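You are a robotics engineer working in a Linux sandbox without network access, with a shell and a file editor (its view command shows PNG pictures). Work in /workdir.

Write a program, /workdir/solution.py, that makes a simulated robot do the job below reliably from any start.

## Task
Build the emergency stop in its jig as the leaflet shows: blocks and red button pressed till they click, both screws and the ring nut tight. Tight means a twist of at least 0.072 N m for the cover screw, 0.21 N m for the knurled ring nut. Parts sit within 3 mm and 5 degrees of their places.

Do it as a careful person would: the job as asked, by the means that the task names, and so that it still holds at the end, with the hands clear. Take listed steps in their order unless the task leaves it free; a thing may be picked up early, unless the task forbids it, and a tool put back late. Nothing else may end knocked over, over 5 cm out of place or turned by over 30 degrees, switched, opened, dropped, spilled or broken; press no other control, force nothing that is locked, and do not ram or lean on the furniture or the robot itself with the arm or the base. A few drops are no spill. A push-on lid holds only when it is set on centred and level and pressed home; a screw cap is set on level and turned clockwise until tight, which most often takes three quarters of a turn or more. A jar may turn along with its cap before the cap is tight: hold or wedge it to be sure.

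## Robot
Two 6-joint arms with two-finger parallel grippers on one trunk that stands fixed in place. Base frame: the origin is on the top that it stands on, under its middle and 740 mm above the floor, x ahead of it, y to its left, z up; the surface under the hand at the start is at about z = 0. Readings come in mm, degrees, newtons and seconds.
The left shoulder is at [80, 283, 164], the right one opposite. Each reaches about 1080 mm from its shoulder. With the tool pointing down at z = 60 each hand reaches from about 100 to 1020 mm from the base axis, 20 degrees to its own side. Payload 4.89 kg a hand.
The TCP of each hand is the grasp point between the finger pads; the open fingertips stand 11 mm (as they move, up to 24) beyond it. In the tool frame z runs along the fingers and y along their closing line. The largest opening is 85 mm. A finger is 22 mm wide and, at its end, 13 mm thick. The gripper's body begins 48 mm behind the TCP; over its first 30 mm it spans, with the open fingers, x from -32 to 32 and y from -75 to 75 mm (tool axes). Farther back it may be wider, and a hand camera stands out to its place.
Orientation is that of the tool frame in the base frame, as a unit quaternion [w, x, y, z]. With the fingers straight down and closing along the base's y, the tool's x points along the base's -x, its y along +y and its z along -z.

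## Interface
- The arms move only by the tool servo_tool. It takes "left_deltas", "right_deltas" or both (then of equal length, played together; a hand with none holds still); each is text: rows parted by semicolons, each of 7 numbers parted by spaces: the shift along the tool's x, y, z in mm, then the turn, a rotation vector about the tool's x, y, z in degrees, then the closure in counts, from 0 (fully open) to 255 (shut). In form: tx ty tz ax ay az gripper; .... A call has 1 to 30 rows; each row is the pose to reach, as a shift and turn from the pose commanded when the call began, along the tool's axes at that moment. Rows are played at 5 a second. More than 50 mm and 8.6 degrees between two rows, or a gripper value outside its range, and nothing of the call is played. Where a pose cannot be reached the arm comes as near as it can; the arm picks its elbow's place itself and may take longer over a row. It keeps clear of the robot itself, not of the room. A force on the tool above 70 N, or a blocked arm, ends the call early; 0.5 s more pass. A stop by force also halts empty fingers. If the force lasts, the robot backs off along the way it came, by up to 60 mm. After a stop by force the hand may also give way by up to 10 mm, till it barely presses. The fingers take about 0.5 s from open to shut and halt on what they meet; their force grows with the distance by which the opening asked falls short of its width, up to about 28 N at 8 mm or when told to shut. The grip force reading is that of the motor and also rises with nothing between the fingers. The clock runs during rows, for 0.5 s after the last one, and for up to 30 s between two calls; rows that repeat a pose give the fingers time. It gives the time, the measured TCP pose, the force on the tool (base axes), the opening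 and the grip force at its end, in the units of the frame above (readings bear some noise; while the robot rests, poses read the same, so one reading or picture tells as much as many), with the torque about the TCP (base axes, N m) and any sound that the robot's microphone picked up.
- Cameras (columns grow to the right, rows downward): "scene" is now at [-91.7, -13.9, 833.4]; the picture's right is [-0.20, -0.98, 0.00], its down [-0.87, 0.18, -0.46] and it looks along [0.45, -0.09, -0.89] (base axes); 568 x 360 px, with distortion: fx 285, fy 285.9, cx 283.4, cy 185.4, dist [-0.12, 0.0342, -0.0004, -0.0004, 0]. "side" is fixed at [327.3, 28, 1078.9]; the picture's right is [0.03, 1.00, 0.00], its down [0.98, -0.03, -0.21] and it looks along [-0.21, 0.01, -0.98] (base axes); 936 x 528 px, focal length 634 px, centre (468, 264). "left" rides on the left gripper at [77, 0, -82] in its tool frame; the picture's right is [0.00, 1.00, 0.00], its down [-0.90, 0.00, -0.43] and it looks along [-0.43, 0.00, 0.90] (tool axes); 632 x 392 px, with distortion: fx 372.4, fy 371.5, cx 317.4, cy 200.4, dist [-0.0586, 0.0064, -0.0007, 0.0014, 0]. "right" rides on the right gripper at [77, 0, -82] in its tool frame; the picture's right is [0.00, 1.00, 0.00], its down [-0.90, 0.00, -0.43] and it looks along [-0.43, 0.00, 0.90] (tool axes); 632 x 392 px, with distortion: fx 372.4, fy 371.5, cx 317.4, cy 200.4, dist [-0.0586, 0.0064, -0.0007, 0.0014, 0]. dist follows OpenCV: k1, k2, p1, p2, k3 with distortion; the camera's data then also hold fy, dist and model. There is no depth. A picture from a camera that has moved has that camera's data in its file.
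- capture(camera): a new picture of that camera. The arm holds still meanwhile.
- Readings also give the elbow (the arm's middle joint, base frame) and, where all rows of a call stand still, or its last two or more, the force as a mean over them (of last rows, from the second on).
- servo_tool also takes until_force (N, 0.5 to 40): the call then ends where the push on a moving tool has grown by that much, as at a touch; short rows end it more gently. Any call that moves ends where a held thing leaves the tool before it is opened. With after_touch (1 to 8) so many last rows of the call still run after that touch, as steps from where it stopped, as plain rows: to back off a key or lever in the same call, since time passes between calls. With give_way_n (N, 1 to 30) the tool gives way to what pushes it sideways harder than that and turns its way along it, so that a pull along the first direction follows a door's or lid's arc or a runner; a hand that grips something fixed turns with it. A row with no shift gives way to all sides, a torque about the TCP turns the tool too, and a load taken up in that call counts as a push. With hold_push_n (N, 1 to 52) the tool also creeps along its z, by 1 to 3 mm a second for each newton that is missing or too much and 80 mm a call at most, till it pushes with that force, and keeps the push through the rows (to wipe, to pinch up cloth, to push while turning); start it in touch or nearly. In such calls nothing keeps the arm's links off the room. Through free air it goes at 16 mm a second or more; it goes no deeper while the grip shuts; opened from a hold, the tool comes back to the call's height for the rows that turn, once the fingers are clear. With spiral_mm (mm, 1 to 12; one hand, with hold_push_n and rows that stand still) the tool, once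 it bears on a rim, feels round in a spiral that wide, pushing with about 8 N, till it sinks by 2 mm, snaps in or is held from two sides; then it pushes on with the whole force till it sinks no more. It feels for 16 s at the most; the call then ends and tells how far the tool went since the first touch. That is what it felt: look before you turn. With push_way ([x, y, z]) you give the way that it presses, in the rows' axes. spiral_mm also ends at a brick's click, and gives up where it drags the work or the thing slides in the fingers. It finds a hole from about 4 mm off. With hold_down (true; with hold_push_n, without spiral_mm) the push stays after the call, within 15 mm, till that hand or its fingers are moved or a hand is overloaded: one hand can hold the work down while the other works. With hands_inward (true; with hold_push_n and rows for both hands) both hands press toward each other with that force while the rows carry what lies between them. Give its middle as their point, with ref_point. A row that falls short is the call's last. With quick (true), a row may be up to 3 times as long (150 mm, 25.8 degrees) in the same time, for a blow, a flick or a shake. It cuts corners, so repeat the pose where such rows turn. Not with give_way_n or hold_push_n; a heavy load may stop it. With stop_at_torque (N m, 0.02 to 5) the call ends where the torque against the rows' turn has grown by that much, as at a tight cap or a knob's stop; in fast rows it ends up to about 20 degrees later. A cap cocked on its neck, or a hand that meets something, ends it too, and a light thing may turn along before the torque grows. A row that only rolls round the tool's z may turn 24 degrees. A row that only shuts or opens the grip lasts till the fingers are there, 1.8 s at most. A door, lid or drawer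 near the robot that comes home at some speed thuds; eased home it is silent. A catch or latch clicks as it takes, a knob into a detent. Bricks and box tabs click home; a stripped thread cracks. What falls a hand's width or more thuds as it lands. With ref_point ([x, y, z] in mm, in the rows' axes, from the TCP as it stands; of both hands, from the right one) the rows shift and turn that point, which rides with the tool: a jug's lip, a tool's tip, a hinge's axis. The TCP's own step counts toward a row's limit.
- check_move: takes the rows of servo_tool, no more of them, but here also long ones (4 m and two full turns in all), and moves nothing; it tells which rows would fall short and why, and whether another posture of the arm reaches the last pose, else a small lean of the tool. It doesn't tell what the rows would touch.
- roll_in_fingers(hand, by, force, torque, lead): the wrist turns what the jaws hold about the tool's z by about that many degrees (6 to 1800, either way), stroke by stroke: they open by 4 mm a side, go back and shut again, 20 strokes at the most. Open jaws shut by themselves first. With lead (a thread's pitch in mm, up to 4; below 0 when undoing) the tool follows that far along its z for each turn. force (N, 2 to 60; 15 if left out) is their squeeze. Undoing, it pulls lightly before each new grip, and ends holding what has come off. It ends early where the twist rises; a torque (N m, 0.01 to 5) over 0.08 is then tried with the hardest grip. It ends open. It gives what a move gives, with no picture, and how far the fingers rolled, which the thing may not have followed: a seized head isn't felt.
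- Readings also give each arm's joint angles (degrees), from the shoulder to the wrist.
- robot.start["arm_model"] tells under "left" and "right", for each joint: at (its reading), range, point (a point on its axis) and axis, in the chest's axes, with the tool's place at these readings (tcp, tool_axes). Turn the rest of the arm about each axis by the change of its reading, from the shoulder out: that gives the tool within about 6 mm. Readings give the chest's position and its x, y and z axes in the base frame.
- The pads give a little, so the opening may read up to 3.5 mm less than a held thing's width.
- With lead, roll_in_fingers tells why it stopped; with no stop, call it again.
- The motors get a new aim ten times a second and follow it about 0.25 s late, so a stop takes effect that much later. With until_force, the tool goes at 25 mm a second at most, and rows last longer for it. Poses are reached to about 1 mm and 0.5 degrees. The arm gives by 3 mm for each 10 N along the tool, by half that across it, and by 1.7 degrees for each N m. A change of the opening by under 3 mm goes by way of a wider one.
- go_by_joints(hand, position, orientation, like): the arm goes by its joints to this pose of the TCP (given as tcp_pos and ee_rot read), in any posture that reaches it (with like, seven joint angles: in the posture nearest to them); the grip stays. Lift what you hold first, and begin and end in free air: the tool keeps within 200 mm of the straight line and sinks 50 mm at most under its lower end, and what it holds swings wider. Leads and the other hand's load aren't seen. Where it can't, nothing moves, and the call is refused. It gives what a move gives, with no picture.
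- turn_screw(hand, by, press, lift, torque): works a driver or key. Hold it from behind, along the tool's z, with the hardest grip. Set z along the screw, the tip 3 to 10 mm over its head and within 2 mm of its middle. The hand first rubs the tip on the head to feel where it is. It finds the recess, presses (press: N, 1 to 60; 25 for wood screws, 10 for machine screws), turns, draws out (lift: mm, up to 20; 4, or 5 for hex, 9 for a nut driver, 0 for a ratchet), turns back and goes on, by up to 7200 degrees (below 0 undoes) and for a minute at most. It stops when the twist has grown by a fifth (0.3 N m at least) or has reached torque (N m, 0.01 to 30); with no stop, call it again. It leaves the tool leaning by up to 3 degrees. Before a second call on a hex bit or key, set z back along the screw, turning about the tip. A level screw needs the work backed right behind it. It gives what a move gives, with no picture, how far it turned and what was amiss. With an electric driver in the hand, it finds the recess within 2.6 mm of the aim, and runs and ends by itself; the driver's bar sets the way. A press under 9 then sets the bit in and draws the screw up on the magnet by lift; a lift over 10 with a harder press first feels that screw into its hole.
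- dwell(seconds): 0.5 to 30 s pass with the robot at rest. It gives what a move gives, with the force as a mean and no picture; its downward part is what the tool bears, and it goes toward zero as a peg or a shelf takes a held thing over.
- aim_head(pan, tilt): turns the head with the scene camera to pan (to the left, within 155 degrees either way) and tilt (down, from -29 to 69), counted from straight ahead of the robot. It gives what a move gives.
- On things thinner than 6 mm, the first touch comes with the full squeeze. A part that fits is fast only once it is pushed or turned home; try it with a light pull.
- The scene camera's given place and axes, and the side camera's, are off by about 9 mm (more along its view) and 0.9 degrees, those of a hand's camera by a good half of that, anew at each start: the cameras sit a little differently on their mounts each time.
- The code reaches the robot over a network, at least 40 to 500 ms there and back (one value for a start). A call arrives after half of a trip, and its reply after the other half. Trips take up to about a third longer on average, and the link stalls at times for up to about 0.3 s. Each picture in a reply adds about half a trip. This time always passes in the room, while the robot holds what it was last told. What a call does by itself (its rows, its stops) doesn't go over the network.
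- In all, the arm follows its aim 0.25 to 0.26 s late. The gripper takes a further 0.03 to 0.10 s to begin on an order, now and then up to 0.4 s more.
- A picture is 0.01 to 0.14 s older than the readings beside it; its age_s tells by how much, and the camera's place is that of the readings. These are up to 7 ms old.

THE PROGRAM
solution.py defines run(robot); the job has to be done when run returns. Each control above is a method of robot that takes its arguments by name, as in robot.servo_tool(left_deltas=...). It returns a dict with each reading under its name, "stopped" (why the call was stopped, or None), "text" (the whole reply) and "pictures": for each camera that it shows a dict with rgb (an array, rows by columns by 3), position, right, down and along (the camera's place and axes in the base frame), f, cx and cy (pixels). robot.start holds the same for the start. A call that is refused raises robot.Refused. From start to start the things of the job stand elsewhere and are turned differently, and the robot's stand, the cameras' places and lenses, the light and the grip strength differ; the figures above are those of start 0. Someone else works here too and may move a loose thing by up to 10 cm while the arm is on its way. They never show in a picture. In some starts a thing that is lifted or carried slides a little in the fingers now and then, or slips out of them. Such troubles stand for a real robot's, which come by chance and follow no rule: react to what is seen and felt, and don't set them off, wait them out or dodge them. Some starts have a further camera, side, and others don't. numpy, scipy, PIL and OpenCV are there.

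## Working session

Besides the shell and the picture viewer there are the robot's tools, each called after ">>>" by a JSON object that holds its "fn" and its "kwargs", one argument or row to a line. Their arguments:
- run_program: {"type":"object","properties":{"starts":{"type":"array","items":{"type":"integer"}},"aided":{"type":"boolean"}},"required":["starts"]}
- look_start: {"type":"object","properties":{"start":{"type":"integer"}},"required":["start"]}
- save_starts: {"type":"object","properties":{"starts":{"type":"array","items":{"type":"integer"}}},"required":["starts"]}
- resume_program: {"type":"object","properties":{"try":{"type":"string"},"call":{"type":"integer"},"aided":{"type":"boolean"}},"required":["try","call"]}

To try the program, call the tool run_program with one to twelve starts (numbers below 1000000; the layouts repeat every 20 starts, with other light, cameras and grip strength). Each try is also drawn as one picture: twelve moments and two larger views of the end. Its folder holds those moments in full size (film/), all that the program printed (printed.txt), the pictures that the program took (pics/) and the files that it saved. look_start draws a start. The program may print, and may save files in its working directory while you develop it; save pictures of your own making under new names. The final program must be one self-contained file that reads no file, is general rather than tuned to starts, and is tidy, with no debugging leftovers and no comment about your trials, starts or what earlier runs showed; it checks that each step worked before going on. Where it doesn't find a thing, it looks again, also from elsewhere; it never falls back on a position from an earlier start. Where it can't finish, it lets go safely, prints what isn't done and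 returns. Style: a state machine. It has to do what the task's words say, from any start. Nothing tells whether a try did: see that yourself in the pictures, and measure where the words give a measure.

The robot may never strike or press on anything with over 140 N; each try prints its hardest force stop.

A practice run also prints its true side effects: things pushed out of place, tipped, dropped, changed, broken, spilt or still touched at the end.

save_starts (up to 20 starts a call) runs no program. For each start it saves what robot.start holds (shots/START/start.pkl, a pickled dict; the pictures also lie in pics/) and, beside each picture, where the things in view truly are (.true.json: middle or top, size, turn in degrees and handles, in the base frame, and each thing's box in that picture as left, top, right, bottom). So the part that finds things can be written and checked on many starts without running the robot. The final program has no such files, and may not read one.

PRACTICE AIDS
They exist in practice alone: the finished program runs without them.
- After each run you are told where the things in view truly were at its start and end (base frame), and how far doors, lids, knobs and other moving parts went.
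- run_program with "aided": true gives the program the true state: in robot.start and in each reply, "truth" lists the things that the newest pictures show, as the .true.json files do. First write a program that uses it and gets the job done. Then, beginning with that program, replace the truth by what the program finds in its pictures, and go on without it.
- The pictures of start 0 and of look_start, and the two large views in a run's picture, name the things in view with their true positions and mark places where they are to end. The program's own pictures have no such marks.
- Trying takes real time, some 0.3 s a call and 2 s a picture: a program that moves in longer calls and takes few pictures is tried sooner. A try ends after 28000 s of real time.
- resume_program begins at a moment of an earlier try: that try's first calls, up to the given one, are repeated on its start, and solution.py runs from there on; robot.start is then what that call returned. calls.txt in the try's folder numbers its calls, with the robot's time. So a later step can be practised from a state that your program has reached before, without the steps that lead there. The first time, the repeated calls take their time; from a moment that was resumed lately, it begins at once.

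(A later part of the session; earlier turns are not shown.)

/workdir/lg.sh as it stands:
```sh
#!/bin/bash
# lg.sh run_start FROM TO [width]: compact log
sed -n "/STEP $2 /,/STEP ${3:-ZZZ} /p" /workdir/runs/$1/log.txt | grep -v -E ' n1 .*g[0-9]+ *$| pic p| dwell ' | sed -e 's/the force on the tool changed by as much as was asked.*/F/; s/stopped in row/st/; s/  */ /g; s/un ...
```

>>> {"fn": "run_program", "kwargs": {
  "starts": [200,201,202,203,204,205,206,207,208,209,210,211]
}}

```text
start 200: the program ran to its end; ended at 1154 s after 444 calls; force stops 0; side effects: none; picture: runs/042_start200/film.png
truly, at the start (base frame, mm): switch cover middle [317.0, 147.0, 25.0], turned 95.0 degrees; legend ring middle [158.0, -165.0, 44.0], turned -90.0 degrees; contact block middle [142.0, 218.0, 21.0], turned 6.0 degrees; contact block middle [210.0, -35.0, 21.0], turned 177.0 degrees; terminal block middle [121.0, 266.0, 20.0], turned 94.0 degrees; knurled ring nut middle [147.0, -228.0, 36.0], turned 93.0 degrees; mushroom button middle [95.0, -245.0, 38.0], turned 90.0 degrees; leaflet middle [506.0, 51.0, 133.0], turned -87.0 degrees; cross screwdriver middle [295.0, -153.0, 15.0], turned -75.0 degrees
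truly, at the end (base frame, mm): switch cover middle [130.0, 50.0, 55.0], turned -91.0 degrees; legend ring middle [158.0, -165.0, 44.0], turned -90.0 degrees; contact block middle [130.0, 41.0, 31.0], turned 89.0 degrees; contact block middle [130.0, 59.0, 31.0], turned 90.0 degrees; cover screw middle [130.0, 1.0, 46.0], turned 111.0 degrees; cover screw middle [130.0, 99.0, 46.0], turned 110.0 degrees; knurled ring nut middle [147.0, -228.0, 36.0], turned 93.0 degrees; mushroom button middle [95.0, -245.0, 38.0], turned 90.0 degrees; switch case middle [130.0, 49.0, 20.0], turned -91.0 degrees; cross screwdriver middle [341.0, 126.0, 8.0], turned 129.0 degrees; leaflet middle [506.0, 51.0, 133.0], turned -87.0 degrees
Trouble with putting the screwdriver back: the screwdriver could not be passed from hand to hand
Trouble with emptying the right hand: the screwdriver could not be passed from hand to hand
Trouble with putting the screwdriver back: the screwdriver could not be passed from hand to hand
Trouble with emptying the right hand: the screwdriver could not be passed from hand to hand
Trouble with putting the screwdriver back: the screwdriver could not be passed from hand to hand
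Trouble with emptying the right hand: the screwdriver could not be passed from hand to hand
Trouble with putting the screwdriver back: the screwdriver could not be passed from hand to hand
Trouble with emptying the right hand: the screwdriver could not be passed from hand to hand
Not done: putting the screwdriver back, the legend ring, setting on the ring nut, tightening the ring nut, the red button, the last look at the switch.

start 201: the program ran to its end; ended at 1287 s after 467 calls; force stops 0; side effects: none; picture: runs/042_start201/film.png
truly, at the start (base frame, mm): switch cover middle [160.0, 231.0, 25.0], turned 14.0 degrees; legend ring middle [158.0, -165.0, 44.0], turned -90.0 degrees; contact block middle [273.0, 197.0, 21.0], turned -135.0 degrees; contact block middle [302.0, 373.0, 21.0], turned -1.0 degrees; terminal block middle [28.0, 253.0, 20.0], turned 35.0 degrees; knurled ring nut middle [158.0, -239.0, 36.0], turned 87.0 degrees; mushroom button middle [95.0, -245.0, 38.0], turned 90.0 degrees; leaflet middle [475.0, 84.0, 133.0], turned -72.0 degrees; cross screwdriver middle [265.0, -181.0, 15.0], turned -83.0 degrees; switch case middle [130.0, 49.0, 20.0], turned -90.0 degrees
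truly, at the end (base frame, mm): switch cover middle [130.0, 50.0, 55.0], turned 90.0 degrees; legend ring middle [158.0, -165.0, 44.0], turned -90.0 degrees; contact block middle [130.0, 59.0, 31.0], turned 89.0 degrees; contact block middle [130.0, 41.0, 31.0], turned -90.0 degrees; terminal block middle [130.0, 19.0, 30.0], turned -90.0 degrees; cover screw middle [130.0, 1.0, 46.0], turned -139.0 degrees; cover screw middle [130.0, 99.0, 46.0], turned 104.0 degrees; knurled ring nut middle [158.0, -239.0, 36.0], turned 87.0 degrees; mushroom button middle [95.0, -245.0, 38.0], turned 90.0 degrees; switch case middle [130.0, 48.0, 20.0], turned -90.0 degrees; cross screwdriver middle [318.0, 88.0, 13.0], turned 106.0 degrees; leaflet middle [475.0, 84.0, 133.0], turned -72.0 degrees
Trouble with putting the screwdriver back: the screwdriver could not be passed from hand to hand
Trouble with emptying the right hand: the screwdriver could not be passed from hand to hand
Trouble with putting the screwdriver back: the screwdriver could not be passed from hand to hand
Trouble with emptying the right hand: the screwdriver could not be passed from hand to hand
Trouble with putting the screwdriver back: the screwdriver could not be passed from hand to hand
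Trouble with emptying the right hand: the screwdriver could not be passed from hand to hand
Trouble with putting the screwdriver back: the screwdriver could not be passed from hand to hand
Trouble with emptying the right hand: the screwdriver could not be passed from hand to hand
Not done: putting the screwdriver back, the legend ring, setting on the ring nut, tightening the ring nut, the red button, the last look at the switch.

start 202: the program ran to its end; ended at 410 s after 169 calls; force stops 0; side effects: none; picture: runs/042_start202/film.png
truly, at the start (base frame, mm): switch cover middle [32.0, -181.0, 25.0], turned 91.0 degrees; legend ring middle [142.0, 165.0, 44.0], turned 90.0 degrees; contact block middle [287.0, -156.0, 21.0], turned 77.0 degrees; contact block middle [-49.0, -133.0, 21.0], turned 75.0 degrees; terminal block middle [265.0, -93.0, 20.0], turned -158.0 degrees; knurled ring nut middle [141.0, 256.0, 36.0], turned -96.0 degrees; mushroom button middle [205.0, 245.0, 38.0], turned -90.0 degrees
truly, at the end (base frame, mm): switch cover middle [32.0, -181.0, 25.0], turned 91.0 degrees; legend ring middle [142.0, 165.0, 44.0], turned 90.0 degrees; contact block middle [170.0, -42.0, 31.0], turned -90.0 degrees; contact block middle [170.0, -71.0, 25.0], turned 90.0 degrees; terminal block middle [265.0, -93.0, 20.0], turned -158.0 degrees; cover screw middle [210.0, 150.0, 27.0], turned -90.0 degrees; cover screw middle [210.0, 190.0, 27.0], turned -90.0 degrees; knurled ring nut middle [141.0, 256.0, 36.0], turned -96.0 degrees; mushroom button middle [205.0, 245.0, 38.0], turned -90.0 degrees; switch case middle [170.0, -49.0, 20.0], turned 90.0 degrees; cross screwdriver middle [57.0, 198.0, 15.0], turned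 78.0 degrees; leaflet middle [-196.0, -12.0, 133.0], turned 90.0 degrees
Trouble with the second contact block: the second contact block is not seen in its seat
Trouble with the second contact block: the second contact block could not be pressed home
Trouble with the second contact block: the second contact block could not be pressed home
Trouble with the second contact block: the second contact block could not be pressed home
Not done: the second contact block, the terminal block, pressing the blocks home, the cover, setting in the first screw, running the first screw down, setting in the second screw, running the second screw down, tightening the first screw, tightening the second screw, putting the screwdriver back, the legend ring, setting on the ring nut, tightening the ring nut, the red button, the last look at the switch.

start 203: the program ran to its end; ended at 1287 s after 497 calls; force stops 0; side effects: none; picture: runs/042_start203/film.png
truly, at the start (base frame, mm): switch cover middle [179.0, 265.0, 25.0], turned -65.0 degrees; legend ring middle [158.0, -165.0, 44.0], turned -90.0 degrees; contact block middle [16.0, 130.0, 21.0], turned -22.0 degrees; contact block middle [265.0, 68.0, 21.0], turned 130.0 degrees; terminal block middle [82.0, 302.0, 20.0], turned -158.0 degrees; knurled ring nut middle [161.0, -239.0, 36.0], turned 93.0 degrees; mushroom button middle [95.0, -245.0, 38.0], turned 90.0 degrees; leaflet middle [519.0, 36.0, 133.0], turned -95.0 degrees; cross screwdriver middle [256.0, -220.0, 15.0], turned -103.0 degrees; switch case middle [130.0, 49.0, 20.0], turned -90.0 degrees
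truly, at the end (base frame, mm): switch cover middle [130.0, 51.0, 55.0], turned 90.0 degrees; legend ring middle [158.0, -165.0, 44.0], turned -90.0 degrees; contact block middle [130.0, 59.0, 31.0], turned -90.0 degrees; contact block middle [130.0, 41.0, 31.0], turned -90.0 degrees; terminal block middle [130.0, 19.0, 30.0], turned 90.0 degrees; cover screw middle [130.0, 1.0, 46.0], turned 107.0 degrees; cover screw middle [130.0, 99.0, 46.0], turned 108.0 degrees; knurled ring nut middle [161.0, -239.0, 36.0], turned 93.0 degrees; mushroom button middle [95.0, -245.0, 38.0], turned 90.0 degrees; switch case middle [130.0, 49.0, 20.0], turned -90.0 degrees; cross screwdriver middle [361.0, 100.0, 12.0], turned 103.0 degrees; leaflet middle [519.0, 36.0, 133.0], turned -95.0 degrees
Trouble with putting the screwdriver back: the screwdriver could not be passed from hand to hand
Trouble with emptying the right hand: the screwdriver could not be passed from hand to hand
Trouble with putting the screwdriver back: the screwdriver could not be passed from hand to hand
Trouble with emptying the right hand: the screwdriver could not be passed from hand to hand
Trouble with putting the screwdriver back: the screwdriver could not be passed from hand to hand
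Trouble with emptying the right hand: the screwdriver could not be passed from hand to hand
Trouble with putting the screwdriver back: the screwdriver could not be passed from hand to hand
Trouble with emptying the right hand: the screwdriver could not be passed from hand to hand
Not done: putting the screwdriver back, the legend ring, setting on the ring nut, tightening the ring nut, the red button, the last look at the switch.

start 204: the program ran to its end; ended at 1392 s after 533 calls; force stops 0; side effects: none; picture: runs/042_start204/film.png
truly, at the start (base frame, mm): switch cover middle [269.0, 18.0, 25.0], turned 21.0 degrees; legend ring middle [158.0, -165.0, 44.0], turned -90.0 degrees; contact block middle [64.0, 176.0, 21.0], turned -165.0 degrees; contact block middle [306.0, 101.0, 21.0], turned 50.0 degrees; terminal block middle [316.0, 196.0, 20.0], turned 166.0 degrees; knurled ring nut middle [158.0, -245.0, 36.0], turned 90.0 degrees; mushroom button middle [95.0, -245.0, 38.0], turned 90.0 degrees; leaflet middle [507.0, 145.0, 133.0], turned -100.0 degrees; cross screwdriver middle [290.0, -151.0, 15.0], turned -95.0 degrees
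truly, at the end (base frame, mm): switch cover middle [130.0, 49.0, 55.0], turned 90.0 degrees; legend ring middle [129.0, 49.0, 66.0], turned -90.0 degrees; contact block middle [130.0, 59.0, 31.0], turned -89.0 degrees; contact block middle [130.0, 41.0, 31.0], turned -90.0 degrees; terminal block middle [130.0, 19.0, 30.0], turned 91.0 degrees; cover screw middle [130.0, 1.0, 46.0], turned 101.0 degrees; cover screw middle [130.0, 99.0, 46.0], turned 111.0 degrees; knurled ring nut middle [130.0, 49.0, 73.0], turned -73.0 degrees; mushroom button middle [130.0, 49.0, 85.0], turned 91.0 degrees; switch case middle [130.0, 48.0, 20.0], turned -90.0 degrees; cross screwdriver middle [293.0, -152.0, 13.0], turned -92.0 degrees; leaflet middle [507.0, 145.0, 133.0], turned -100.0 degrees
The emergency stop is built.

start 205: the program ran to its end; ended at 2043 s after 759 calls; force stops 0; side effects: none; picture: runs/042_start205/film.png
truly, at the start (base frame, mm): switch cover middle [262.0, -1.0, 25.0], turned -163.0 degrees; legend ring middle [158.0, -165.0, 44.0], turned -90.0 degrees; contact block middle [211.0, 183.0, 21.0], turned 140.0 degrees; contact block middle [237.0, 118.0, 21.0], turned -125.0 degrees; terminal block middle [136.0, 287.0, 20.0], turned 73.0 degrees; cover screw middle [90.0, -190.0, 27.0], turned 90.0 degrees; knurled ring nut middle [161.0, -240.0, 36.0], turned 100.0 degrees; mushroom button middle [95.0, -245.0, 38.0], turned 90.0 degrees; leaflet middle [509.0, 141.0, 133.0], turned -88.0 degrees; cross screwdriver middle [365.0, -138.0, 15.0], turned -85.0 degrees
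truly, at the end (base frame, mm): switch cover middle [130.0, 51.0, 55.0], turned 90.0 degrees; legend ring middle [135.0, -51.0, 12.0], turned -89.0 degrees; contact block middle [130.0, 59.0, 31.0], turned -90.0 degrees; contact block middle [130.0, 41.0, 31.0], turned 89.0 degrees; terminal block middle [130.0, 19.0, 30.0], turned -90.0 degrees; cover screw middle [130.0, 99.0, 46.0], turned 105.0 degrees; knurled ring nut middle [161.0, -240.0, 36.0], turned 100.0 degrees; mushroom button middle [95.0, -245.0, 38.0], turned 90.0 degrees; switch case middle [130.0, 49.0, 20.0], turned -90.0 degrees
Trouble with tightening the first screw: the screwdriver has left the right hand
Trouble with putting the screwdriver back: the screwdriver could not be passed from hand to hand
Trouble with emptying the right hand: the screwdriver could not be passed from hand to hand
Trouble with putting the screwdriver back: the screwdriver could not be passed from hand to hand
Trouble with emptying the right hand: the screwdriver could not be passed from hand to hand
Trouble with putting the screwdriver back: the screwdriver could not be passed from hand to hand
Trouble with the legend ring: the legend ring has left the left hand
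Trouble with the legend ring: the legend ring is nowhere to be seen
Trouble with the legend ring: the legend ring is nowhere to be seen
Trouble with the legend ring: the legend ring is nowhere to be seen
Not done: the legend ring, setting on the ring nut, tightening the ring nut, the red button, the last look at the switch.

start 206: the program ran to its end; ended at 1399 s after 527 calls; force stops 0; side effects: none; picture: runs/042_start206/film.png
truly, at the start (base frame, mm): switch cover middle [268.0, 245.0, 25.0], turned 172.0 degrees; legend ring middle [158.0, -165.0, 44.0], turned -90.0 degrees; contact block middle [226.0, 78.0, 21.0], turned -53.0 degrees; contact block middle [278.0, 158.0, 21.0], turned 64.0 degrees; terminal block middle [302.0, -1.0, 20.0], turned -77.0 degrees; knurled ring nut middle [157.0, -239.0, 36.0], turned 103.0 degrees; mushroom button middle [95.0, -245.0, 38.0], turned 90.0 degrees; leaflet middle [514.0, 145.0, 133.0], turned -77.0 degrees
truly, at the end (base frame, mm): switch cover middle [130.0, 50.0, 55.0], turned -90.0 degrees; legend ring middle [130.0, 49.0, 66.0], turned -90.0 degrees; contact block middle [130.0, 59.0, 31.0], turned -90.0 degrees; contact block middle [130.0, 41.0, 31.0], turned -90.0 degrees; terminal block middle [130.0, 19.0, 30.0], turned -90.0 degrees; cover screw middle [130.0, 1.0, 46.0], turned 114.0 degrees; cover screw middle [130.0, 99.0, 46.0], turned 111.0 degrees; knurled ring nut middle [130.0, 50.0, 73.0], turned -89.0 degrees; mushroom button middle [130.0, 50.0, 85.0], turned 90.0 degrees; switch case middle [130.0, 49.0, 20.0], turned -90.0 degrees; cross screwdriver middle [252.0, -229.0, 13.0], turned -106.0 degrees; leaflet middle [514.0, 145.0, 133.0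], turned -77.0 degrees
Trouble with putting the screwdriver back: the screwdriver could not be passed from hand to hand
Trouble with emptying the right hand: the screwdriver could not be passed from hand to hand
Trouble with putting the screwdriver back: the screwdriver could not be passed from hand to hand
Trouble with emptying the right hand: the screwdriver could not be passed from hand to hand
The emergency stop is built.

start 207: the program ran to its end; ended at 1509 s after 456 calls; force stops 0; side effects: none; picture: runs/042_start207/film.png
truly, at the start (base frame, mm): switch cover middle [234.0, 230.0, 25.0], turned -103.0 degrees; legend ring middle [158.0, -165.0, 44.0], turned -90.0 degrees; contact block middle [39.0, 174.0, 21.0], turned 145.0 degrees; contact block middle [69.0, 263.0, 21.0], turned -167.0 degrees; terminal block middle [13.0, 284.0, 20.0], turned -68.0 degrees; knurled ring nut middle [159.0, -248.0, 36.0], turned 101.0 degrees; mushroom button middle [95.0, -245.0, 38.0], turned 90.0 degrees; leaflet middle [457.0, -54.0, 133.0], turned -83.0 degrees; cross screwdriver middle [274.0, -215.0, 15.0], turned -76.0 degrees
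truly, at the end (base frame, mm): switch cover middle [130.0, 50.0, 55.0], turned 90.0 degrees; legend ring middle [130.0, 49.0, 66.0], turned -91.0 degrees; contact block middle [130.0, 41.0, 31.0], turned -90.0 degrees; contact block middle [130.0, 59.0, 31.0], turned 90.0 degrees; terminal block middle [130.0, 19.0, 30.0], turned 90.0 degrees; cover screw middle [130.0, 1.0, 46.0], turned 107.0 degrees; cover screw middle [130.0, 99.0, 46.0], turned 103.0 degrees; knurled ring nut middle [130.0, 50.0, 73.0], turned 91.0 degrees; mushroom button middle [130.0, 50.0, 85.0], turned 90.0 degrees; switch case middle [130.0, 48.0, 20.0], turned -90.0 degrees; leaflet middle [457.0, -54.0, 133.0], turned -83.0 degrees; cross screwdriver middle [275.0, -215.0, 13.0], turned -73.0 degrees
Trouble with putting the screwdriver back: the screwdriver could not be passed from hand to hand
Trouble with emptying the right hand: the screwdriver could not be passed from hand to hand
Trouble with setting on the ring nut: the ring nut has left the left hand
The emergency stop is built.

start 208: the program ran to its end; ended at 1571 s after 537 calls; force stops 0; side effects: none; picture: runs/042_start208/film.png
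truly, at the start (base frame, mm): switch cover middle [85.0, -219.0, 25.0], turned 134.0 degrees; legend ring middle [142.0, 165.0, 44.0], turned 90.0 degrees; contact block middle [192.0, -266.0, 21.0], turned -154.0 degrees; contact block middle [253.0, -245.0, 21.0], turned -23.0 degrees; terminal block middle [268.0, -116.0, 20.0], turned 136.0 degrees; cover screw middle [210.0, 190.0, 27.0], turned -90.0 degrees; knurled ring nut middle [152.0, 226.0, 36.0], turned -90.0 degrees; mushroom button middle [205.0, 245.0, 38.0], turned -90.0 degrees
truly, at the end (base frame, mm): switch cover middle [170.0, -50.0, 55.0], turned 90.0 degrees; legend ring middle [171.0, -50.0, 66.0], turned 90.0 degrees; contact block middle [170.0, -41.0, 31.0], turned -90.0 degrees; contact block middle [170.0, -59.0, 31.0], turned 90.0 degrees; terminal block middle [170.0, -19.0, 30.0], turned -90.0 degrees; cover screw middle [170.0, -1.0, 46.0], turned 103.0 degrees; cover screw middle [170.0, -99.0, 46.0], turned 104.0 degrees; knurled ring nut middle [170.0, -50.0, 73.0], turned 126.0 degrees; mushroom button middle [170.0, -50.0, 85.0], turned -89.0 degrees; switch case middle [170.0, -48.0, 20.0], turned 90.0 degrees; cross screwdriver middle [42.0, 233.0, 12.0], turned 70.0 degrees; leaflet middle [-177.0, -96.0, 133.0], turned 90.0 degrees
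Trouble with putting the screwdriver back: the screwdriver could not be passed from hand to hand
Trouble with emptying the left hand: the screwdriver could not be passed from hand to hand
Trouble with putting the screwdriver back: the screwdriver could not be passed from hand to hand
Trouble with emptying the left hand: the screwdriver could not be passed from hand to hand
Trouble with setting on the ring nut: the ring nut has left the right hand
The emergency stop is built.

start 209: the program ran to its end; ended at 2180 s after 787 calls; force stops 0; side effects: none; picture: runs/042_start209/film.png
truly, at the start (base frame, mm): switch cover middle [253.0, 82.0, 25.0], turned -176.0 degrees; legend ring middle [158.0, -165.0, 44.0], turned -90.0 degrees; contact block middle [170.0, -72.0, 21.0], turned 49.0 degrees; contact block middle [210.0, 144.0, 21.0], turned -85.0 degrees; terminal block middle [132.0, 257.0, 20.0], turned 60.0 degrees; cover screw middle [90.0, -150.0, 27.0], turned 90.0 degrees; cover screw middle [90.0, -190.0, 27.0], turned 90.0 degrees; knurled ring nut middle [148.0, -249.0, 36.0], turned 96.0 degrees; mushroom button middle [95.0, -245.0, 38.0], turned 90.0 degrees; leaflet middle [517.0, 28.0, 133.0], turned -77.0 degrees; cross screwdriver middle [290.0, -219.0, 15.0], turned -64.0 degrees
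truly, at the end (base frame, mm): switch cover middle [130.0, 50.0, 55.0], turned -90.0 degrees; legend ring middle [158.0, -165.0, 44.0], turned -90.0 degrees; contact block middle [130.0, 59.0, 31.0], turned 90.0 degrees; contact block middle [130.0, 41.0, 31.0], turned 90.0 degrees; terminal block middle [130.0, 19.0, 30.0], turned 90.0 degrees; cover screw middle [130.0, 1.0, 46.0], turned 107.0 degrees; cover screw middle [130.0, 99.0, 46.0], turned -105.0 degrees; knurled ring nut middle [148.0, -249.0, 36.0], turned 96.0 degrees; mushroom button middle [95.0, -245.0, 38.0], turned 90.0 degrees; switch case middle [130.0, 49.0, 20.0], turned -90.0 degrees
Trouble with putting the screwdriver back: the screwdriver has left the left hand
Trouble with putting the screwdriver back: the screwdriver is nowhere to be seen
Trouble with putting the screwdriver back: the screwdriver is nowhere to be seen
Trouble with putting the screwdriver back: the screwdriver is nowhere to be seen
Not done: putting the screwdriver back, the legend ring, setting on the ring nut, tightening the ring nut, the red button, the last look at the switch.

start 210: the program ran to its end; ended at 1139 s after 432 calls; force stops 0; side effects: none; picture: runs/042_start210/film.png
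truly, at the start (base frame, mm): switch cover middle [290.0, 55.0, 25.0], turned -61.0 degrees; legend ring middle [158.0, -165.0, 44.0], turned -90.0 degrees; contact block middle [217.0, 163.0, 21.0], turned -89.0 degrees; contact block middle [248.0, 226.0, 21.0], turned 6.0 degrees; terminal block middle [110.0, 195.0, 20.0], turned -63.0 degrees; knurled ring nut middle [155.0, -231.0, 36.0], turned 117.0 degrees; mushroom button middle [95.0, -245.0, 38.0], turned 90.0 degrees; leaflet middle [516.0, -10.0, 133.0], turned -99.0 degrees; cross screwdriver middle [322.0, -133.0, 15.0], turned -76.0 degrees
truly, at the end (base frame, mm): switch cover middle [130.0, 50.0, 55.0], turned 90.0 degrees; legend ring middle [158.0, -165.0, 44.0], turned -90.0 degrees; contact block middle [130.0, 59.0, 31.0], turned 90.0 degrees; contact block middle [130.0, 41.0, 31.0], turned -90.0 degrees; terminal block middle [130.0, 19.0, 30.0], turned -90.0 degrees; cover screw middle [130.0, 1.0, 46.0], turned 109.0 degrees; cover screw middle [130.0, 99.0, 46.0], turned 109.0 degrees; knurled ring nut middle [155.0, -231.0, 36.0], turned 117.0 degrees; mushroom button middle [95.0, -245.0, 38.0], turned 90.0 degrees; switch case middle [130.0, 48.0, 20.0], turned -90.0 degrees; cross screwdriver middle [265.0, 99.0, 15.0], turned 82.0 degrees; leaflet middle [516.0, -10.0, 133.0], turned -99.0 degrees
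Trouble with tightening the first screw: the screwdriver has left the left hand
Trouble with putting the screwdriver back: the screwdriver could not be passed from hand to hand
Trouble with emptying the right hand: the screwdriver could not be passed from hand to hand
Trouble with putting the screwdriver back: the screwdriver could not be passed from hand to hand
Trouble with emptying the right hand: the screwdriver could not be passed from hand to hand
Trouble with putting the screwdriver back: the screwdriver could not be passed from hand to hand
Trouble with emptying the right hand: the screwdriver could not be passed from hand to hand
Trouble with putting the screwdriver back: the screwdriver could not be passed from hand to hand
Trouble with emptying the right hand: the screwdriver could not be passed from hand to hand
Not done: putting the screwdriver back, the legend ring, setting on the ring nut, tightening the ring nut, the red button, the last look at the switch.

start 211: the program ran to its end; ended at 1477 s after 662 calls; force stops 0; side effects: none; picture: runs/042_start211/film.png
truly, at the start (base frame, mm): switch cover middle [306.0, -444.0, 25.0], turned 21.0 degrees; legend ring middle [192.0, 115.0, 44.0], turned 90.0 degrees; contact block middle [83.0, -195.0, 21.0], turned -59.0 degrees; contact block middle [179.0, -215.0, 21.0], turned 24.0 degrees; terminal block middle [58.0, -111.0, 20.0], turned -163.0 degrees; knurled ring nut middle [196.0, 195.0, 36.0], turned -89.0 degrees; mushroom button middle [255.0, 195.0, 38.0], turned -90.0 degrees
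truly, at the end (base frame, mm): switch cover middle [221.0, -100.0, 55.0], turned -90.0 degrees; legend ring middle [220.0, -101.0, 66.0], turned 90.0 degrees; contact block middle [220.0, -110.0, 31.0], turned 90.0 degrees; contact block middle [220.0, -92.0, 31.0], turned 90.0 degrees; terminal block middle [220.0, -70.0, 30.0], turned -90.0 degrees; cover screw middle [220.0, -52.0, 46.0], turned 104.0 degrees; cover screw middle [220.0, -150.0, 46.0], turned 104.0 degrees; knurled ring nut middle [-84.0, 170.0, 6.0], turned 86.0 degrees; mushroom button middle [255.0, 195.0, 38.0], turned -90.0 degrees; cross screwdriver middle [99.0, 137.0, 8.0], turned 88.0 degrees; leaflet middle [-170.0, -179.0, 133.0], turned 89.0 degrees
Trouble with tightening the first screw: the screwdriver has left the left hand
Trouble with setting on the ring nut: the ring nut does not go into its place
Trouble with emptying the left hand: there is no place to set the ring nut down
Trouble with setting on the ring nut: no hand can bring the ring nut to its place
Trouble with emptying the left hand: there is no place to set the ring nut down
Trouble with setting on the ring nut: no hand can bring the ring nut to its place
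Trouble with emptying the left hand: there is no place to set the ring nut down
Trouble with setting on the ring nut: no hand can bring the ring nut to its place
Trouble with emptying the left hand: there is no place to set the ring nut down
Not done: setting on the ring nut, tightening the ring nut, the red button, the last look at the switch.
```

```bash
cd /workdir; for s in 200 204 206; do echo == $s; ./lg.sh 042_start$s RETURN_DRIVER RING 170 | head -24; done; grep -c pop runs/042*/log.txt | tr '\n' ' '
```

```text
== 200
STEP RETURN_DRIVER call 364 t941 real 1225
 #365 t951 r n14 [197.7 59.2 281.8] y150 l43.6 F[-0.4 -0.1 -0.5] w33.6 g38 
 held screwdriver d[ 0.2 0.1 -1.8] rot[-0.1 -0.3 -0. ] a0.70 at[ 5.1 1.5 181. ] tilt 43.0 
 #367 t956 l n19 [248.8 140.7 320.7] y-120 l44.5 F[-0.5 -0.2 0. ] w51.8 g0 
 #368 t961 l n22 [218.5 88.5 259.9] y-121 l44.5 F[0.1 0. 0.3] w51.8 g0 {'uf': 4} 
 #369 t962 l n3 [218. 89.7 260. ] y-121 l44.4 F[-1. 2.8 1.4] w29.0 g39 
 #370 t964 l n3 [218.4 88.5 259.9] y-121 l44.4 F[-0.3 -0.3 0.6] w50.7 g0 
 #371 t965 l n4 [249.2 140.6 321.2] y-120 l44.6 F[ 0.5 -0.5 -0.4] w50.7 g0 
PRINT Trouble with putting the screwdriver back: the screwdriver could not be passed from hand to hand
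 #372 t973 l n10 [281.1 233. 429.9] y-132 l0.0 F[-0.2 -0.4 0. ] w50.7 g0 
 #373 t975 r n3 [198.3 59.3 281.7] y150 l43.8 F[ 0.3 0. -1.2] w33.3 g39 
 held screwdriver d[ 0.3 -0. -0.5] rot[ 0. 0.2 -0. ] a0.68 at[ 5.8 1.4 180.5] tilt 43.2 
 #375 t978 l n10 [250.5 140.5 320.5] y-121 l44.3 F[-0.7 0.3 -0.4] w50.7 g0 
 #376 t984 l n22 [219.5 88.6 260.1] y-121 l44.3 F[-0.9 -0.1 0.3] w50.7 g0 {'uf': 4} 
 #377 t985 l n3 [219.3 89. 260.3] y-121 l44.5 F[-2.6 3.5 -0.3] w29.0 g38 
 #378 t987 l n3 [218.8 89.7 260. ] y-121 l44.5 F[ 0.1 0. -0.1] w50.8 g0 
 #379 t988 l n4 [249.1 139.1 320.9] y-121 l44.4 F[-0.4 0.5 -0.7] w50.8 g0 
PRINT Trouble with emptying the right hand: the screwdriver could not be passed from hand to hand
STEP RETURN_DRIVER call 379 t988 real 1278
 #380 t996 l n10 [282.3 233. 430.2] y-132 l0.1 F[ 0.5 -1.2 -0.2] w50.8 g0 
 #381 t998 r n3 [199.2 61.2 280.8] y150 l44.1 F[ 0.7 -0.2 -0.2] w33.3 g39 
 held screwdriver d[ 0.2 -0. -0.2] rot[ 0. 0. -0.] a0.67 at[ 6. 1.3 180.3] tilt 43.5 
 #383 t1002 l n9 [250.5 139.5 320.2] y-121 l43.9 F[0.8 0.4 0. ] w50.8 g0 
 #384 t1006 l n22 [220.7 91.4 260.7] y-121 l44.1 F[0. 0.2 0.7] w50.8 g0 {'uf': 4} 
== 204
STEP RETURN_DRIVER call 429 t1104 real 1434
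 #430 t1117 r n25 [200.2 57.5 282.4] y150 l43.9 F[ 0.5 -0.4 -0.3] w32.6 g39 
 held screwdriver d[ 0.5 0.1 -4.1] rot[-0.1 0.1 0. ] a0.72 at[ 2.1 -0.4 179.3] tilt 43.9 
 #432 t1122 l n19 [248.3 137.4 323.4] y-120 l43.2 F[-1. -0.5 0.1] w50.9 g0 
 #433 t1127 l n22 [220.6 85.8 262.9] y-120 l43.7 F[-1. -0.3 0.5] w50.9 g0 {'uf': 4} 
 #436 t1130 l n3 [219.6 87.2 261.8] y-121 l43.6 F[-2.8 2.9 1.1] w29.6 g38 
 #437 t1132 r n3 [201.6 56.2 281.7] y150 l43.8 F[-0.2 0.5 0.2] w51.4 g0 
 #438 t1134 r n4 [170.3 6.3 344.2] y150 l43.8 F[0.3 0.6 0.5] w51.4 g0 
 #439 t1135 l n3 [219.9 86.8 261.5] y-120 l43.6 F[-0.6 0. 0. ] w29.6 g38 
 #440 t1138 r n9 [ 110.8 -134.3 428.7] y145 l0.1 F[-0.4 -0.8 0.1] w51.4 g0 
 #441 t1144 l n25 [277. -68. 112.4] y40 l9.5 F[-0.2 -0.3 1.2] w29.6 g38 
 #442 t1146 l n9 [ 293.8 -111.2 70.3] y84 l0.3 F[-0.8 -0.6 -0.3] w29.6 g39 
 held screwdriver d[ 0.8 0.3 -0.3] rot[0. 0.1 0. ] a0.40 at[140.4 0.3 16.3] tilt 88.0 
 #444 t1150 l n10 [ 293.9 -110.3 34.7] y84 l0.3 F[0. 0.6 0.3] w29.6 g39 {'uf': 3.0} 
 #445 t1152 l n9 [ 294. -109.8 28.1] y84 l0.3 F[ 0.1 -0.2 -0.2] w29.6 g39 {'uf': 3.0} st 7 (left hand): F
 #446 t1153 l n3 [ 293.9 -109.8 28.1] y84 l0.3 F[-0.3 0.4 0.7] w39.0 g0 
 #447 t1154 l n3 [ 294. -109.8 78. ] y84 l0.2 F[ 0.3 -0.6 0.5] w39.0 g0 
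 confirm screwdriver [ 289.7 -148.5 15.8] y174.2 t87 
STEP RING call 448 t1154 real 1510
== 206
STEP RETURN_DRIVER call 396 t1013 real 1283
 #397 t1023 r n14 [199. 59.6 280.2] y150 l43.8 F[ 0.1 0.4 -1.5] w33.1 g41 
 held screwdriver d[ 1.2 0.2 -2.8] rot[-0.3 0.6 -0. ] a0.64 at[ 6.9 1. 178.1] tilt 43.3 
 #399 t1029 l n19 [248.5 139.1 321.1] y-121 l44.4 F[-0.7 -0.8 0.2] w50.3 g0 
 #400 t1034 l n22 [219.3 87.1 260.1] y-121 l44.4 F[-0.3 -1. 0.1] w50.3 g0 {'uf': 4} 
 #401 t1036 l n3 [218.7 87.8 260.6] y-121 l44.4 F[-2.3 0.5 0.3] w29.2 g41 
 #402 t1038 l n3 [219.7 87.6 260.4] y-121 l44.4 F[0. 0. 0.4] w51.0 g0 
 #403 t1039 l n4 [248.5 138.3 321.7] y-121 l44.5 F[-0.2 -0.4 -0.9] w51.0 g0 
PRINT Trouble with putting the screwdriver back: the screwdriver could not be passed from hand to hand
 #404 t1049 l n9 [282.9 231.9 431.7] y-132 l0.2 F[ 0. -0.5 0.5] w51.0 g0 
 #405 t1051 r n3 [199.4 62.1 279. ] y150 l44.1 F[ 0.6 -1. -0.3] w33.1 g41 
 held screwdriver d[ 0.2 -0. -0.3] rot[0. 0. 0.] a0.65 at[ 7.1 0.9 177.8] tilt 43.7 
 #407 t1055 l n9 [248.8 140.2 320.7] y-121 l43.5 F[-0.9 -0.1 0.2] w51.0 g0 
 #408 t1060 l n22 [219.9 89.4 259.4] y-121 l44.0 F[-0.3 -0.4 0.8] w51.0 g0 {'uf': 4} 
 #409 t1062 l n3 [219.8 90.2 259.8] y-121 l43.9 F[-2. 2.3 0.7] w28.8 g41 
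 #410 t1064 l n3 [219.9 90.2 259.8] y-121 l43.9 F[0.6 0.4 0.5] w51.0 g0 
 #411 t1065 l n4 [248.6 142.2 321.2] y-121 l43.9 F[ 0.1 0.2 -0.4] w51.0 g0 
PRINT Trouble with emptying the right hand: the screwdriver could not be passed from hand to hand
STEP RETURN_DRIVER call 411 t1065 real 1350
 #412 t1074 l n9 [282. 232.9 429.6] y-132 l0.3 F[ 0.5 -0.8 -0.9] w51.0 g0 
 #413 t1076 r n3 [199.6 62.2 278.9] y150 l44.1 F[-0.4 0.2 -1.2] w33.1 g41 
 held screwdriver d[ 0.2 -0. -0.4] rot[0.1 0. 0. ] a0.66 at[ 7.4 0.8 177.5] tilt 43.7 
 #415 t1080 l n9 [248.1 141.7 321.8] y-121 l43.6 F[-0.8 -0.1 0.6] w51.0 g0 
 #416 t1086 l n22 [220.4 89.3 259.3] y-121 l43.9 F[-0.4 -0.8 -0.5] w51.0 g0 {'uf': 4} 
runs/042_start200/log.txt:0 runs/042_start201/log.txt:0 runs/042_start202/log.txt:1 runs/042_start203/log.txt:0 runs/042_start204/log.txt:0 runs/042_start205/log.txt:0 runs/042_start206/log.txt:0 runs/042_start207/log.txt:0 runs/042_start208/log.txt:0 runs/042_start209/log.txt:0 runs/042_start210/log.txt:0 runs/042_start211/log.txt:0 
```

```bash
cd /workdir && for s in 200 201 202 203 204 205 206 207 208 209 210 211; do echo -n "$s: "; awk '/^STEP/{s=$2} /heard:/{match($0,/heard: [a-z, ]*/); printf "%s[%s] ", substr(s,1,8), substr($0,RSTART+7,RLENGTH-8)}' runs/042_start$s/log.txt; echo; done
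```

```text
200: FIRST_CO[snap] SECOND_C[snap] TERMINAL[snap] 
201: FIRST_CO[snap] SECOND_C[snap] TERMINAL[snap] 
202: FIRST_CO[snap] SECOND_C[po] SECOND_C[snap] 
203: FIRST_CO[snap] SECOND_C[snap] TERMINAL[snap] 
204: FIRST_CO[snap] SECOND_C[snap] TERMINAL[snap] BUTTON[snap] 
205: FIRST_CO[snap] SECOND_C[snap] TERMINAL[snap] 
206: FIRST_CO[snap] SECOND_C[snap] TERMINAL[snap] BUTTON[snap] 
207: FIRST_CO[snap] TERMINAL[snap] PRESS_BL[snap] NUT[thud] BUTTON[snap] 
208: FIRST_CO[snap] SECOND_C[snap] TERMINAL[snap] BUTTON[snap] 
209: FIRST_CO[snap] SECOND_C[snap] TERMINAL[snap] 
210: FIRST_CO[snap] SECOND_C[snap] TERMINAL[snap] 
211: FIRST_CO[snap] SECOND_C[snap] TERMINAL[snap] 
```

```bash
cd /workdir && ./lg.sh 042_start201 TIGHTEN_FIRST_SCREW TIGHTEN_SECOND_SCREW 150 | cut -c1-150; echo ======; ./lg.sh 042_start209 TIGHTEN_SECOND_SCREW RETURN_DRIVER 150 | tail -32
```

```text
STEP TIGHTEN_FIRST_SCREW call 241 t796 real 1022
 grip screwdriver left y-83 l0 w33 o51.0 c29 end [238.2 121.4 238. ] y60 l44
 #242 t800 l n9 [ 256.9 -142.5 103.2] y-83 l0.2 F[ 0.1 -0.2 0. ] w51.7 g0 
 confirm screwdriver [ 263.8 -180.5 13.7] y97.0 t88 
 #244 t807 l n20 [ 261. -143.2 24.8] y-83 l0.2 F[-0.1 0.1 -0.4] w51.7 g0 {'uf': 4} 
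 #247 t811 l n3 [ 259.4 -142.5 27. ] y-83 l0.3 F[ 0.1 0.7 -0.4] w32.9 g40 
 #248 t813 l n5 [ 258.5 -140.5 70.5] y-83 l0.3 F[-0.4 -0.8 -0.9] w32.9 g40 
 #249 t819 l n25 [276.9 -73.6 206.7] y81 l35.4 F[ 0.4 -0.3 -0.4] w32.9 g40 
 #250 t822 l n8 [282. -57.9 236.8] y120 l43.7 F[ 0.4 0.2 -1.1] w32.9 g40 
 held screwdriver d[ 1.3 -0. 2.3] rot[0.1 2.2 0.1] a0.50 at[-138.2 -0.2 23.8] tilt 41.5 
 #252 t828 r n22 [ 327.4 -141.1 325.1] y120 l41.5 F[-0.6 -0.3 0.4] w51.1 g0 
 #253 t834 r n22 [300.7 -88.6 259.3] y120 l41.8 F[ 0. -0.1 -0.1] w51.1 g0 {'uf': 4} 
 #255 t836 r n3 [300.7 -90.3 260.6] y120 l41.5 F[-0.7 0.4 0. ] w33.3 g40 
 #256 t838 l n3 [282.1 -57.9 236.7] y120 l43.6 F[-0.8 0.4 0. ] w51.3 g0 
 #257 t839 l n4 [251.1 -6.1 299.3] y120 l43.7 F[-0.3 -0.6 -0.5] w51.3 g0 
 #258 t841 r n3 [300.7 -90.2 260. ] y120 l41.6 F[0.2 1.1 0.4] w33.3 g39 
 #259 t844 l n10 [357.6 170.7 430.8] y100 l0.3 F[-0.7 0.8 0.3] w51.3 g0 
 #260 t848 r n14 [127.4 0.9 274.6] y170 l0.3 F[-0.2 0.4 -1. ] w33.3 g40 
 twist 0.000 wt 0.6 tip [ 0.1 0. 182. ] []
 held screwdriver d[ 0.3 -0. -0.4] rot[ 0. -1. -0.] a0.60 at[ -1.3 -0. 181.6] tilt 1.2 
 case [-0.44, 0.11, 0.0] -0.04
 #267 t857 r n3 [130.2 0.9 265.9] y170 l0.3 F[-0.1 -1. -1.2] w33.3 g39 {'uf': 3.0} 
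 #268 t860 r n19 [131.1 1.6 252.6] y170 l0.3 F[-0.7 0. -0.7] w33.3 g39 {'uf': 3} st 11 (right hand): F
 #269 t867 r n30 [130.7 1.9 249.5] y110 l0.5 F[-1.9 -1.3 8. ] w33.3 g40 {hp: 9, sat: 0.07} 
 twist 0.004 wt -7.7 tip [ -1.8 -0. 183.6] []
 #275 t882 r n30 [131.4 1.9 249.5] y50 l0.5 F[0.4 0.8 6.4] w33.3 g40 {hp: 9, sat: 0.07} 
 twist 0.006 wt -7.5 tip [ -1.8 -0. 183.6] []
 #281 t892 r n9 [131.2 2.2 249.5] y41 l0.7 F[ 0.4 -0.2 1. ] w33.3 g40 {hp: 9, sat: 0.07} st 5 (right hand): the torque grew by the amount asked; the c
 twist 0.040 wt -0.1 tip [ -1.8 -0. 183.6] []
 #287 t899 r n2 [131.5 2.7 249.4] y38 l0.7 F[-1.4 -0.6 7.8] w33.3 g39 {hp: 9} 
 twist 0.102 wt -7.5 tip [ -1.8 -0. 183.6] []
 #293 t907 r n2 [131.8 2.5 249.4] y33 l0.7 F[ 0. -0.7 7.2] w33.3 g39 {hp: 9} 
 twist 0.110 wt -7.7 tip [ -1.8 -0. 183.6] []
 #299 t914 r n2 [132. 2. 249.4] y36 l0.7 F[ 0.2 -0.1 2.1] w33.3 g39 
 #300 t916 r n3 [131.9 3. 254.3] y36 l0.8 F[ 0.3 1. -0.7] w33.3 g39 
 twist 0.016 wt 1.2 tip [ -1.8 -0. 183.6] []
 #307 t927 r n17 [129.4 0.2 273.4] y170 l0.7 F[-0.1 0.2 -1.8] w33.3 g39 
 held screwdriver d[ 0.2 0.2 -0.1] rot[-0.1 0.1 -0. ] a0.57 at[ -1.4 0.2 183.5] tilt 0.4 
 case [0.39, 0.35, 0.0] -0.24
 #309 t930 r n2 [129.2 2. 266.8] y170 l0.7 F[ 0.4 -0.3 -0.6] w33.3 g40 {'uf': 3.0} 
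 #310 t933 r n19 [130.1 2.2 252.5] y170 l0.7 F[-0.3 -0.4 0.2] w33.3 g39 {'uf': 3} st 12 (right hand): F
 #311 t943 r n30 [129.7 1.7 249.5] y123 l0.5 F[0.6 0.2 0.8] w33.3 g40 {hp: 9, sat: 0.07} st 25 (right hand): the torque grew by the amount asked; the 
 twist 0.010 wt -0.5 tip [ -1.4 0.2 183.5] []
 #317 t950 r n2 [129.8 2.1 249.4] y119 l0.6 F[-0.3 -0.6 11. ] w33.3 g39 {hp: 9} 
 twist 0.126 wt -10.3 tip [ -1.4 0.2 183.5] []
 #323 t958 r n2 [130. 2.3 249.5] y115 l0.7 F[-0.4 -0.7 8.4] w33.3 g40 {hp: 9} 
 twist 0.158 wt -7.7 tip [ -1.4 0.2 183.5] []
 #329 t966 r n2 [130. 2.4 249.5] y118 l0.6 F[ 0.2 -0.3 3.6] w33.3 g39 
 #330 t967 r n3 [129.8 2.4 254.8] y118 l0.6 F[-0.4 -0.1 -0.1] w33.3 g39 
 twist -0.008 wt 0.3 tip [ -1.4 0.2 183.5] []
STEP TIGHTEN_SECOND_SCREW call 335 t973 real 1188
======
STEP TIGHTEN_SECOND_SCREW call 309 t961 real 1243
 #310 t964 r n11 [129.5 98.2 272.2] y155 l2.8 F[ 0.2 -0.2 -0.6] w32.0 g40 
 twist -0.004 wt 0.6 tip [ -8.5 -0.6 178.1] []
 held screwdriver d[ 0.4 0. -0.8] rot[-0.2 -0. -0. ] a0.67 at[ -8.1 -0.2 177.3] tilt 1.1 
 case [-0.16, -0.52, 0.0] -0.36
 #317 t972 r n3 [130.4 98.8 262. ] y155 l2.8 F[ 0.8 -0.1 -1.1] w32.0 g39 {'uf': 3.0} 
 #318 t976 r n19 [129.5 98.4 247. ] y155 l2.7 F[-1.2 1.2 0.2] w32.0 g40 {'uf': 3} st 13 (right hand): F
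 #319 t984 r n30 [129.6 99.8 246. ] y95 l2.8 F[-0.7 0.2 9.3] w32.0 g40 {hp: 9, sat: 0.07} 
 twist 0.008 wt -9.7 tip [ -8.3 -0.2 178. ] []
 #325 t993 r n30 [130.6 99.1 245.9] y84 l2.6 F[ 0.4 -0.1 1.5] w32.0 g39 {hp: 9, sat: 0.07} st 6 (right hand): the torque grew by the amount asked; the
 twist 0.024 wt -0.4 tip [ -8.3 -0.2 178. ] []
 #331 t1000 r n2 [130.6 99.5 245.8] y81 l2.7 F[-0.2 -0.5 11.3] w32.0 g39 {hp: 9} 
 twist 0.092 wt -9.7 tip [ -8.3 -0.2 178. ] []
 #337 t1007 r n2 [130.6 99.6 245.8] y77 l2.8 F[-0.3 0.2 8.1] w32.0 g40 {hp: 9} 
 twist 0.102 wt -7.6 tip [ -8.3 -0.2 178. ] []
 #343 t1015 r n2 [130.5 99.4 245.8] y73 l2.6 F[-0.4 -0.5 7.4] w32.0 g39 {hp: 9} 
 twist 0.128 wt -7.1 tip [ -8.3 -0.2 178. ] []
 #349 t1022 r n2 [130.3 99.3 245.8] y69 l2.5 F[ 0.4 -0.2 6.8] w32.0 g40 {hp: 9} 
 twist 0.160 wt -6.6 tip [ -8.3 -0.2 178. ] []
 #355 t1029 r n2 [130.7 99.3 245.9] y71 l2.6 F[-0.7 -0.2 2.3] w32.0 g39 
 #356 t1031 r n3 [130.5 98.8 249.9] y71 l2.6 F[ 0.6 -0.6 -1.3] w32.0 g39 
 twist -0.012 wt 0.8 tip [ -8.3 -0.2 178. ] []
STEP RETURN_DRIVER call 361 t1037 real 1353
```

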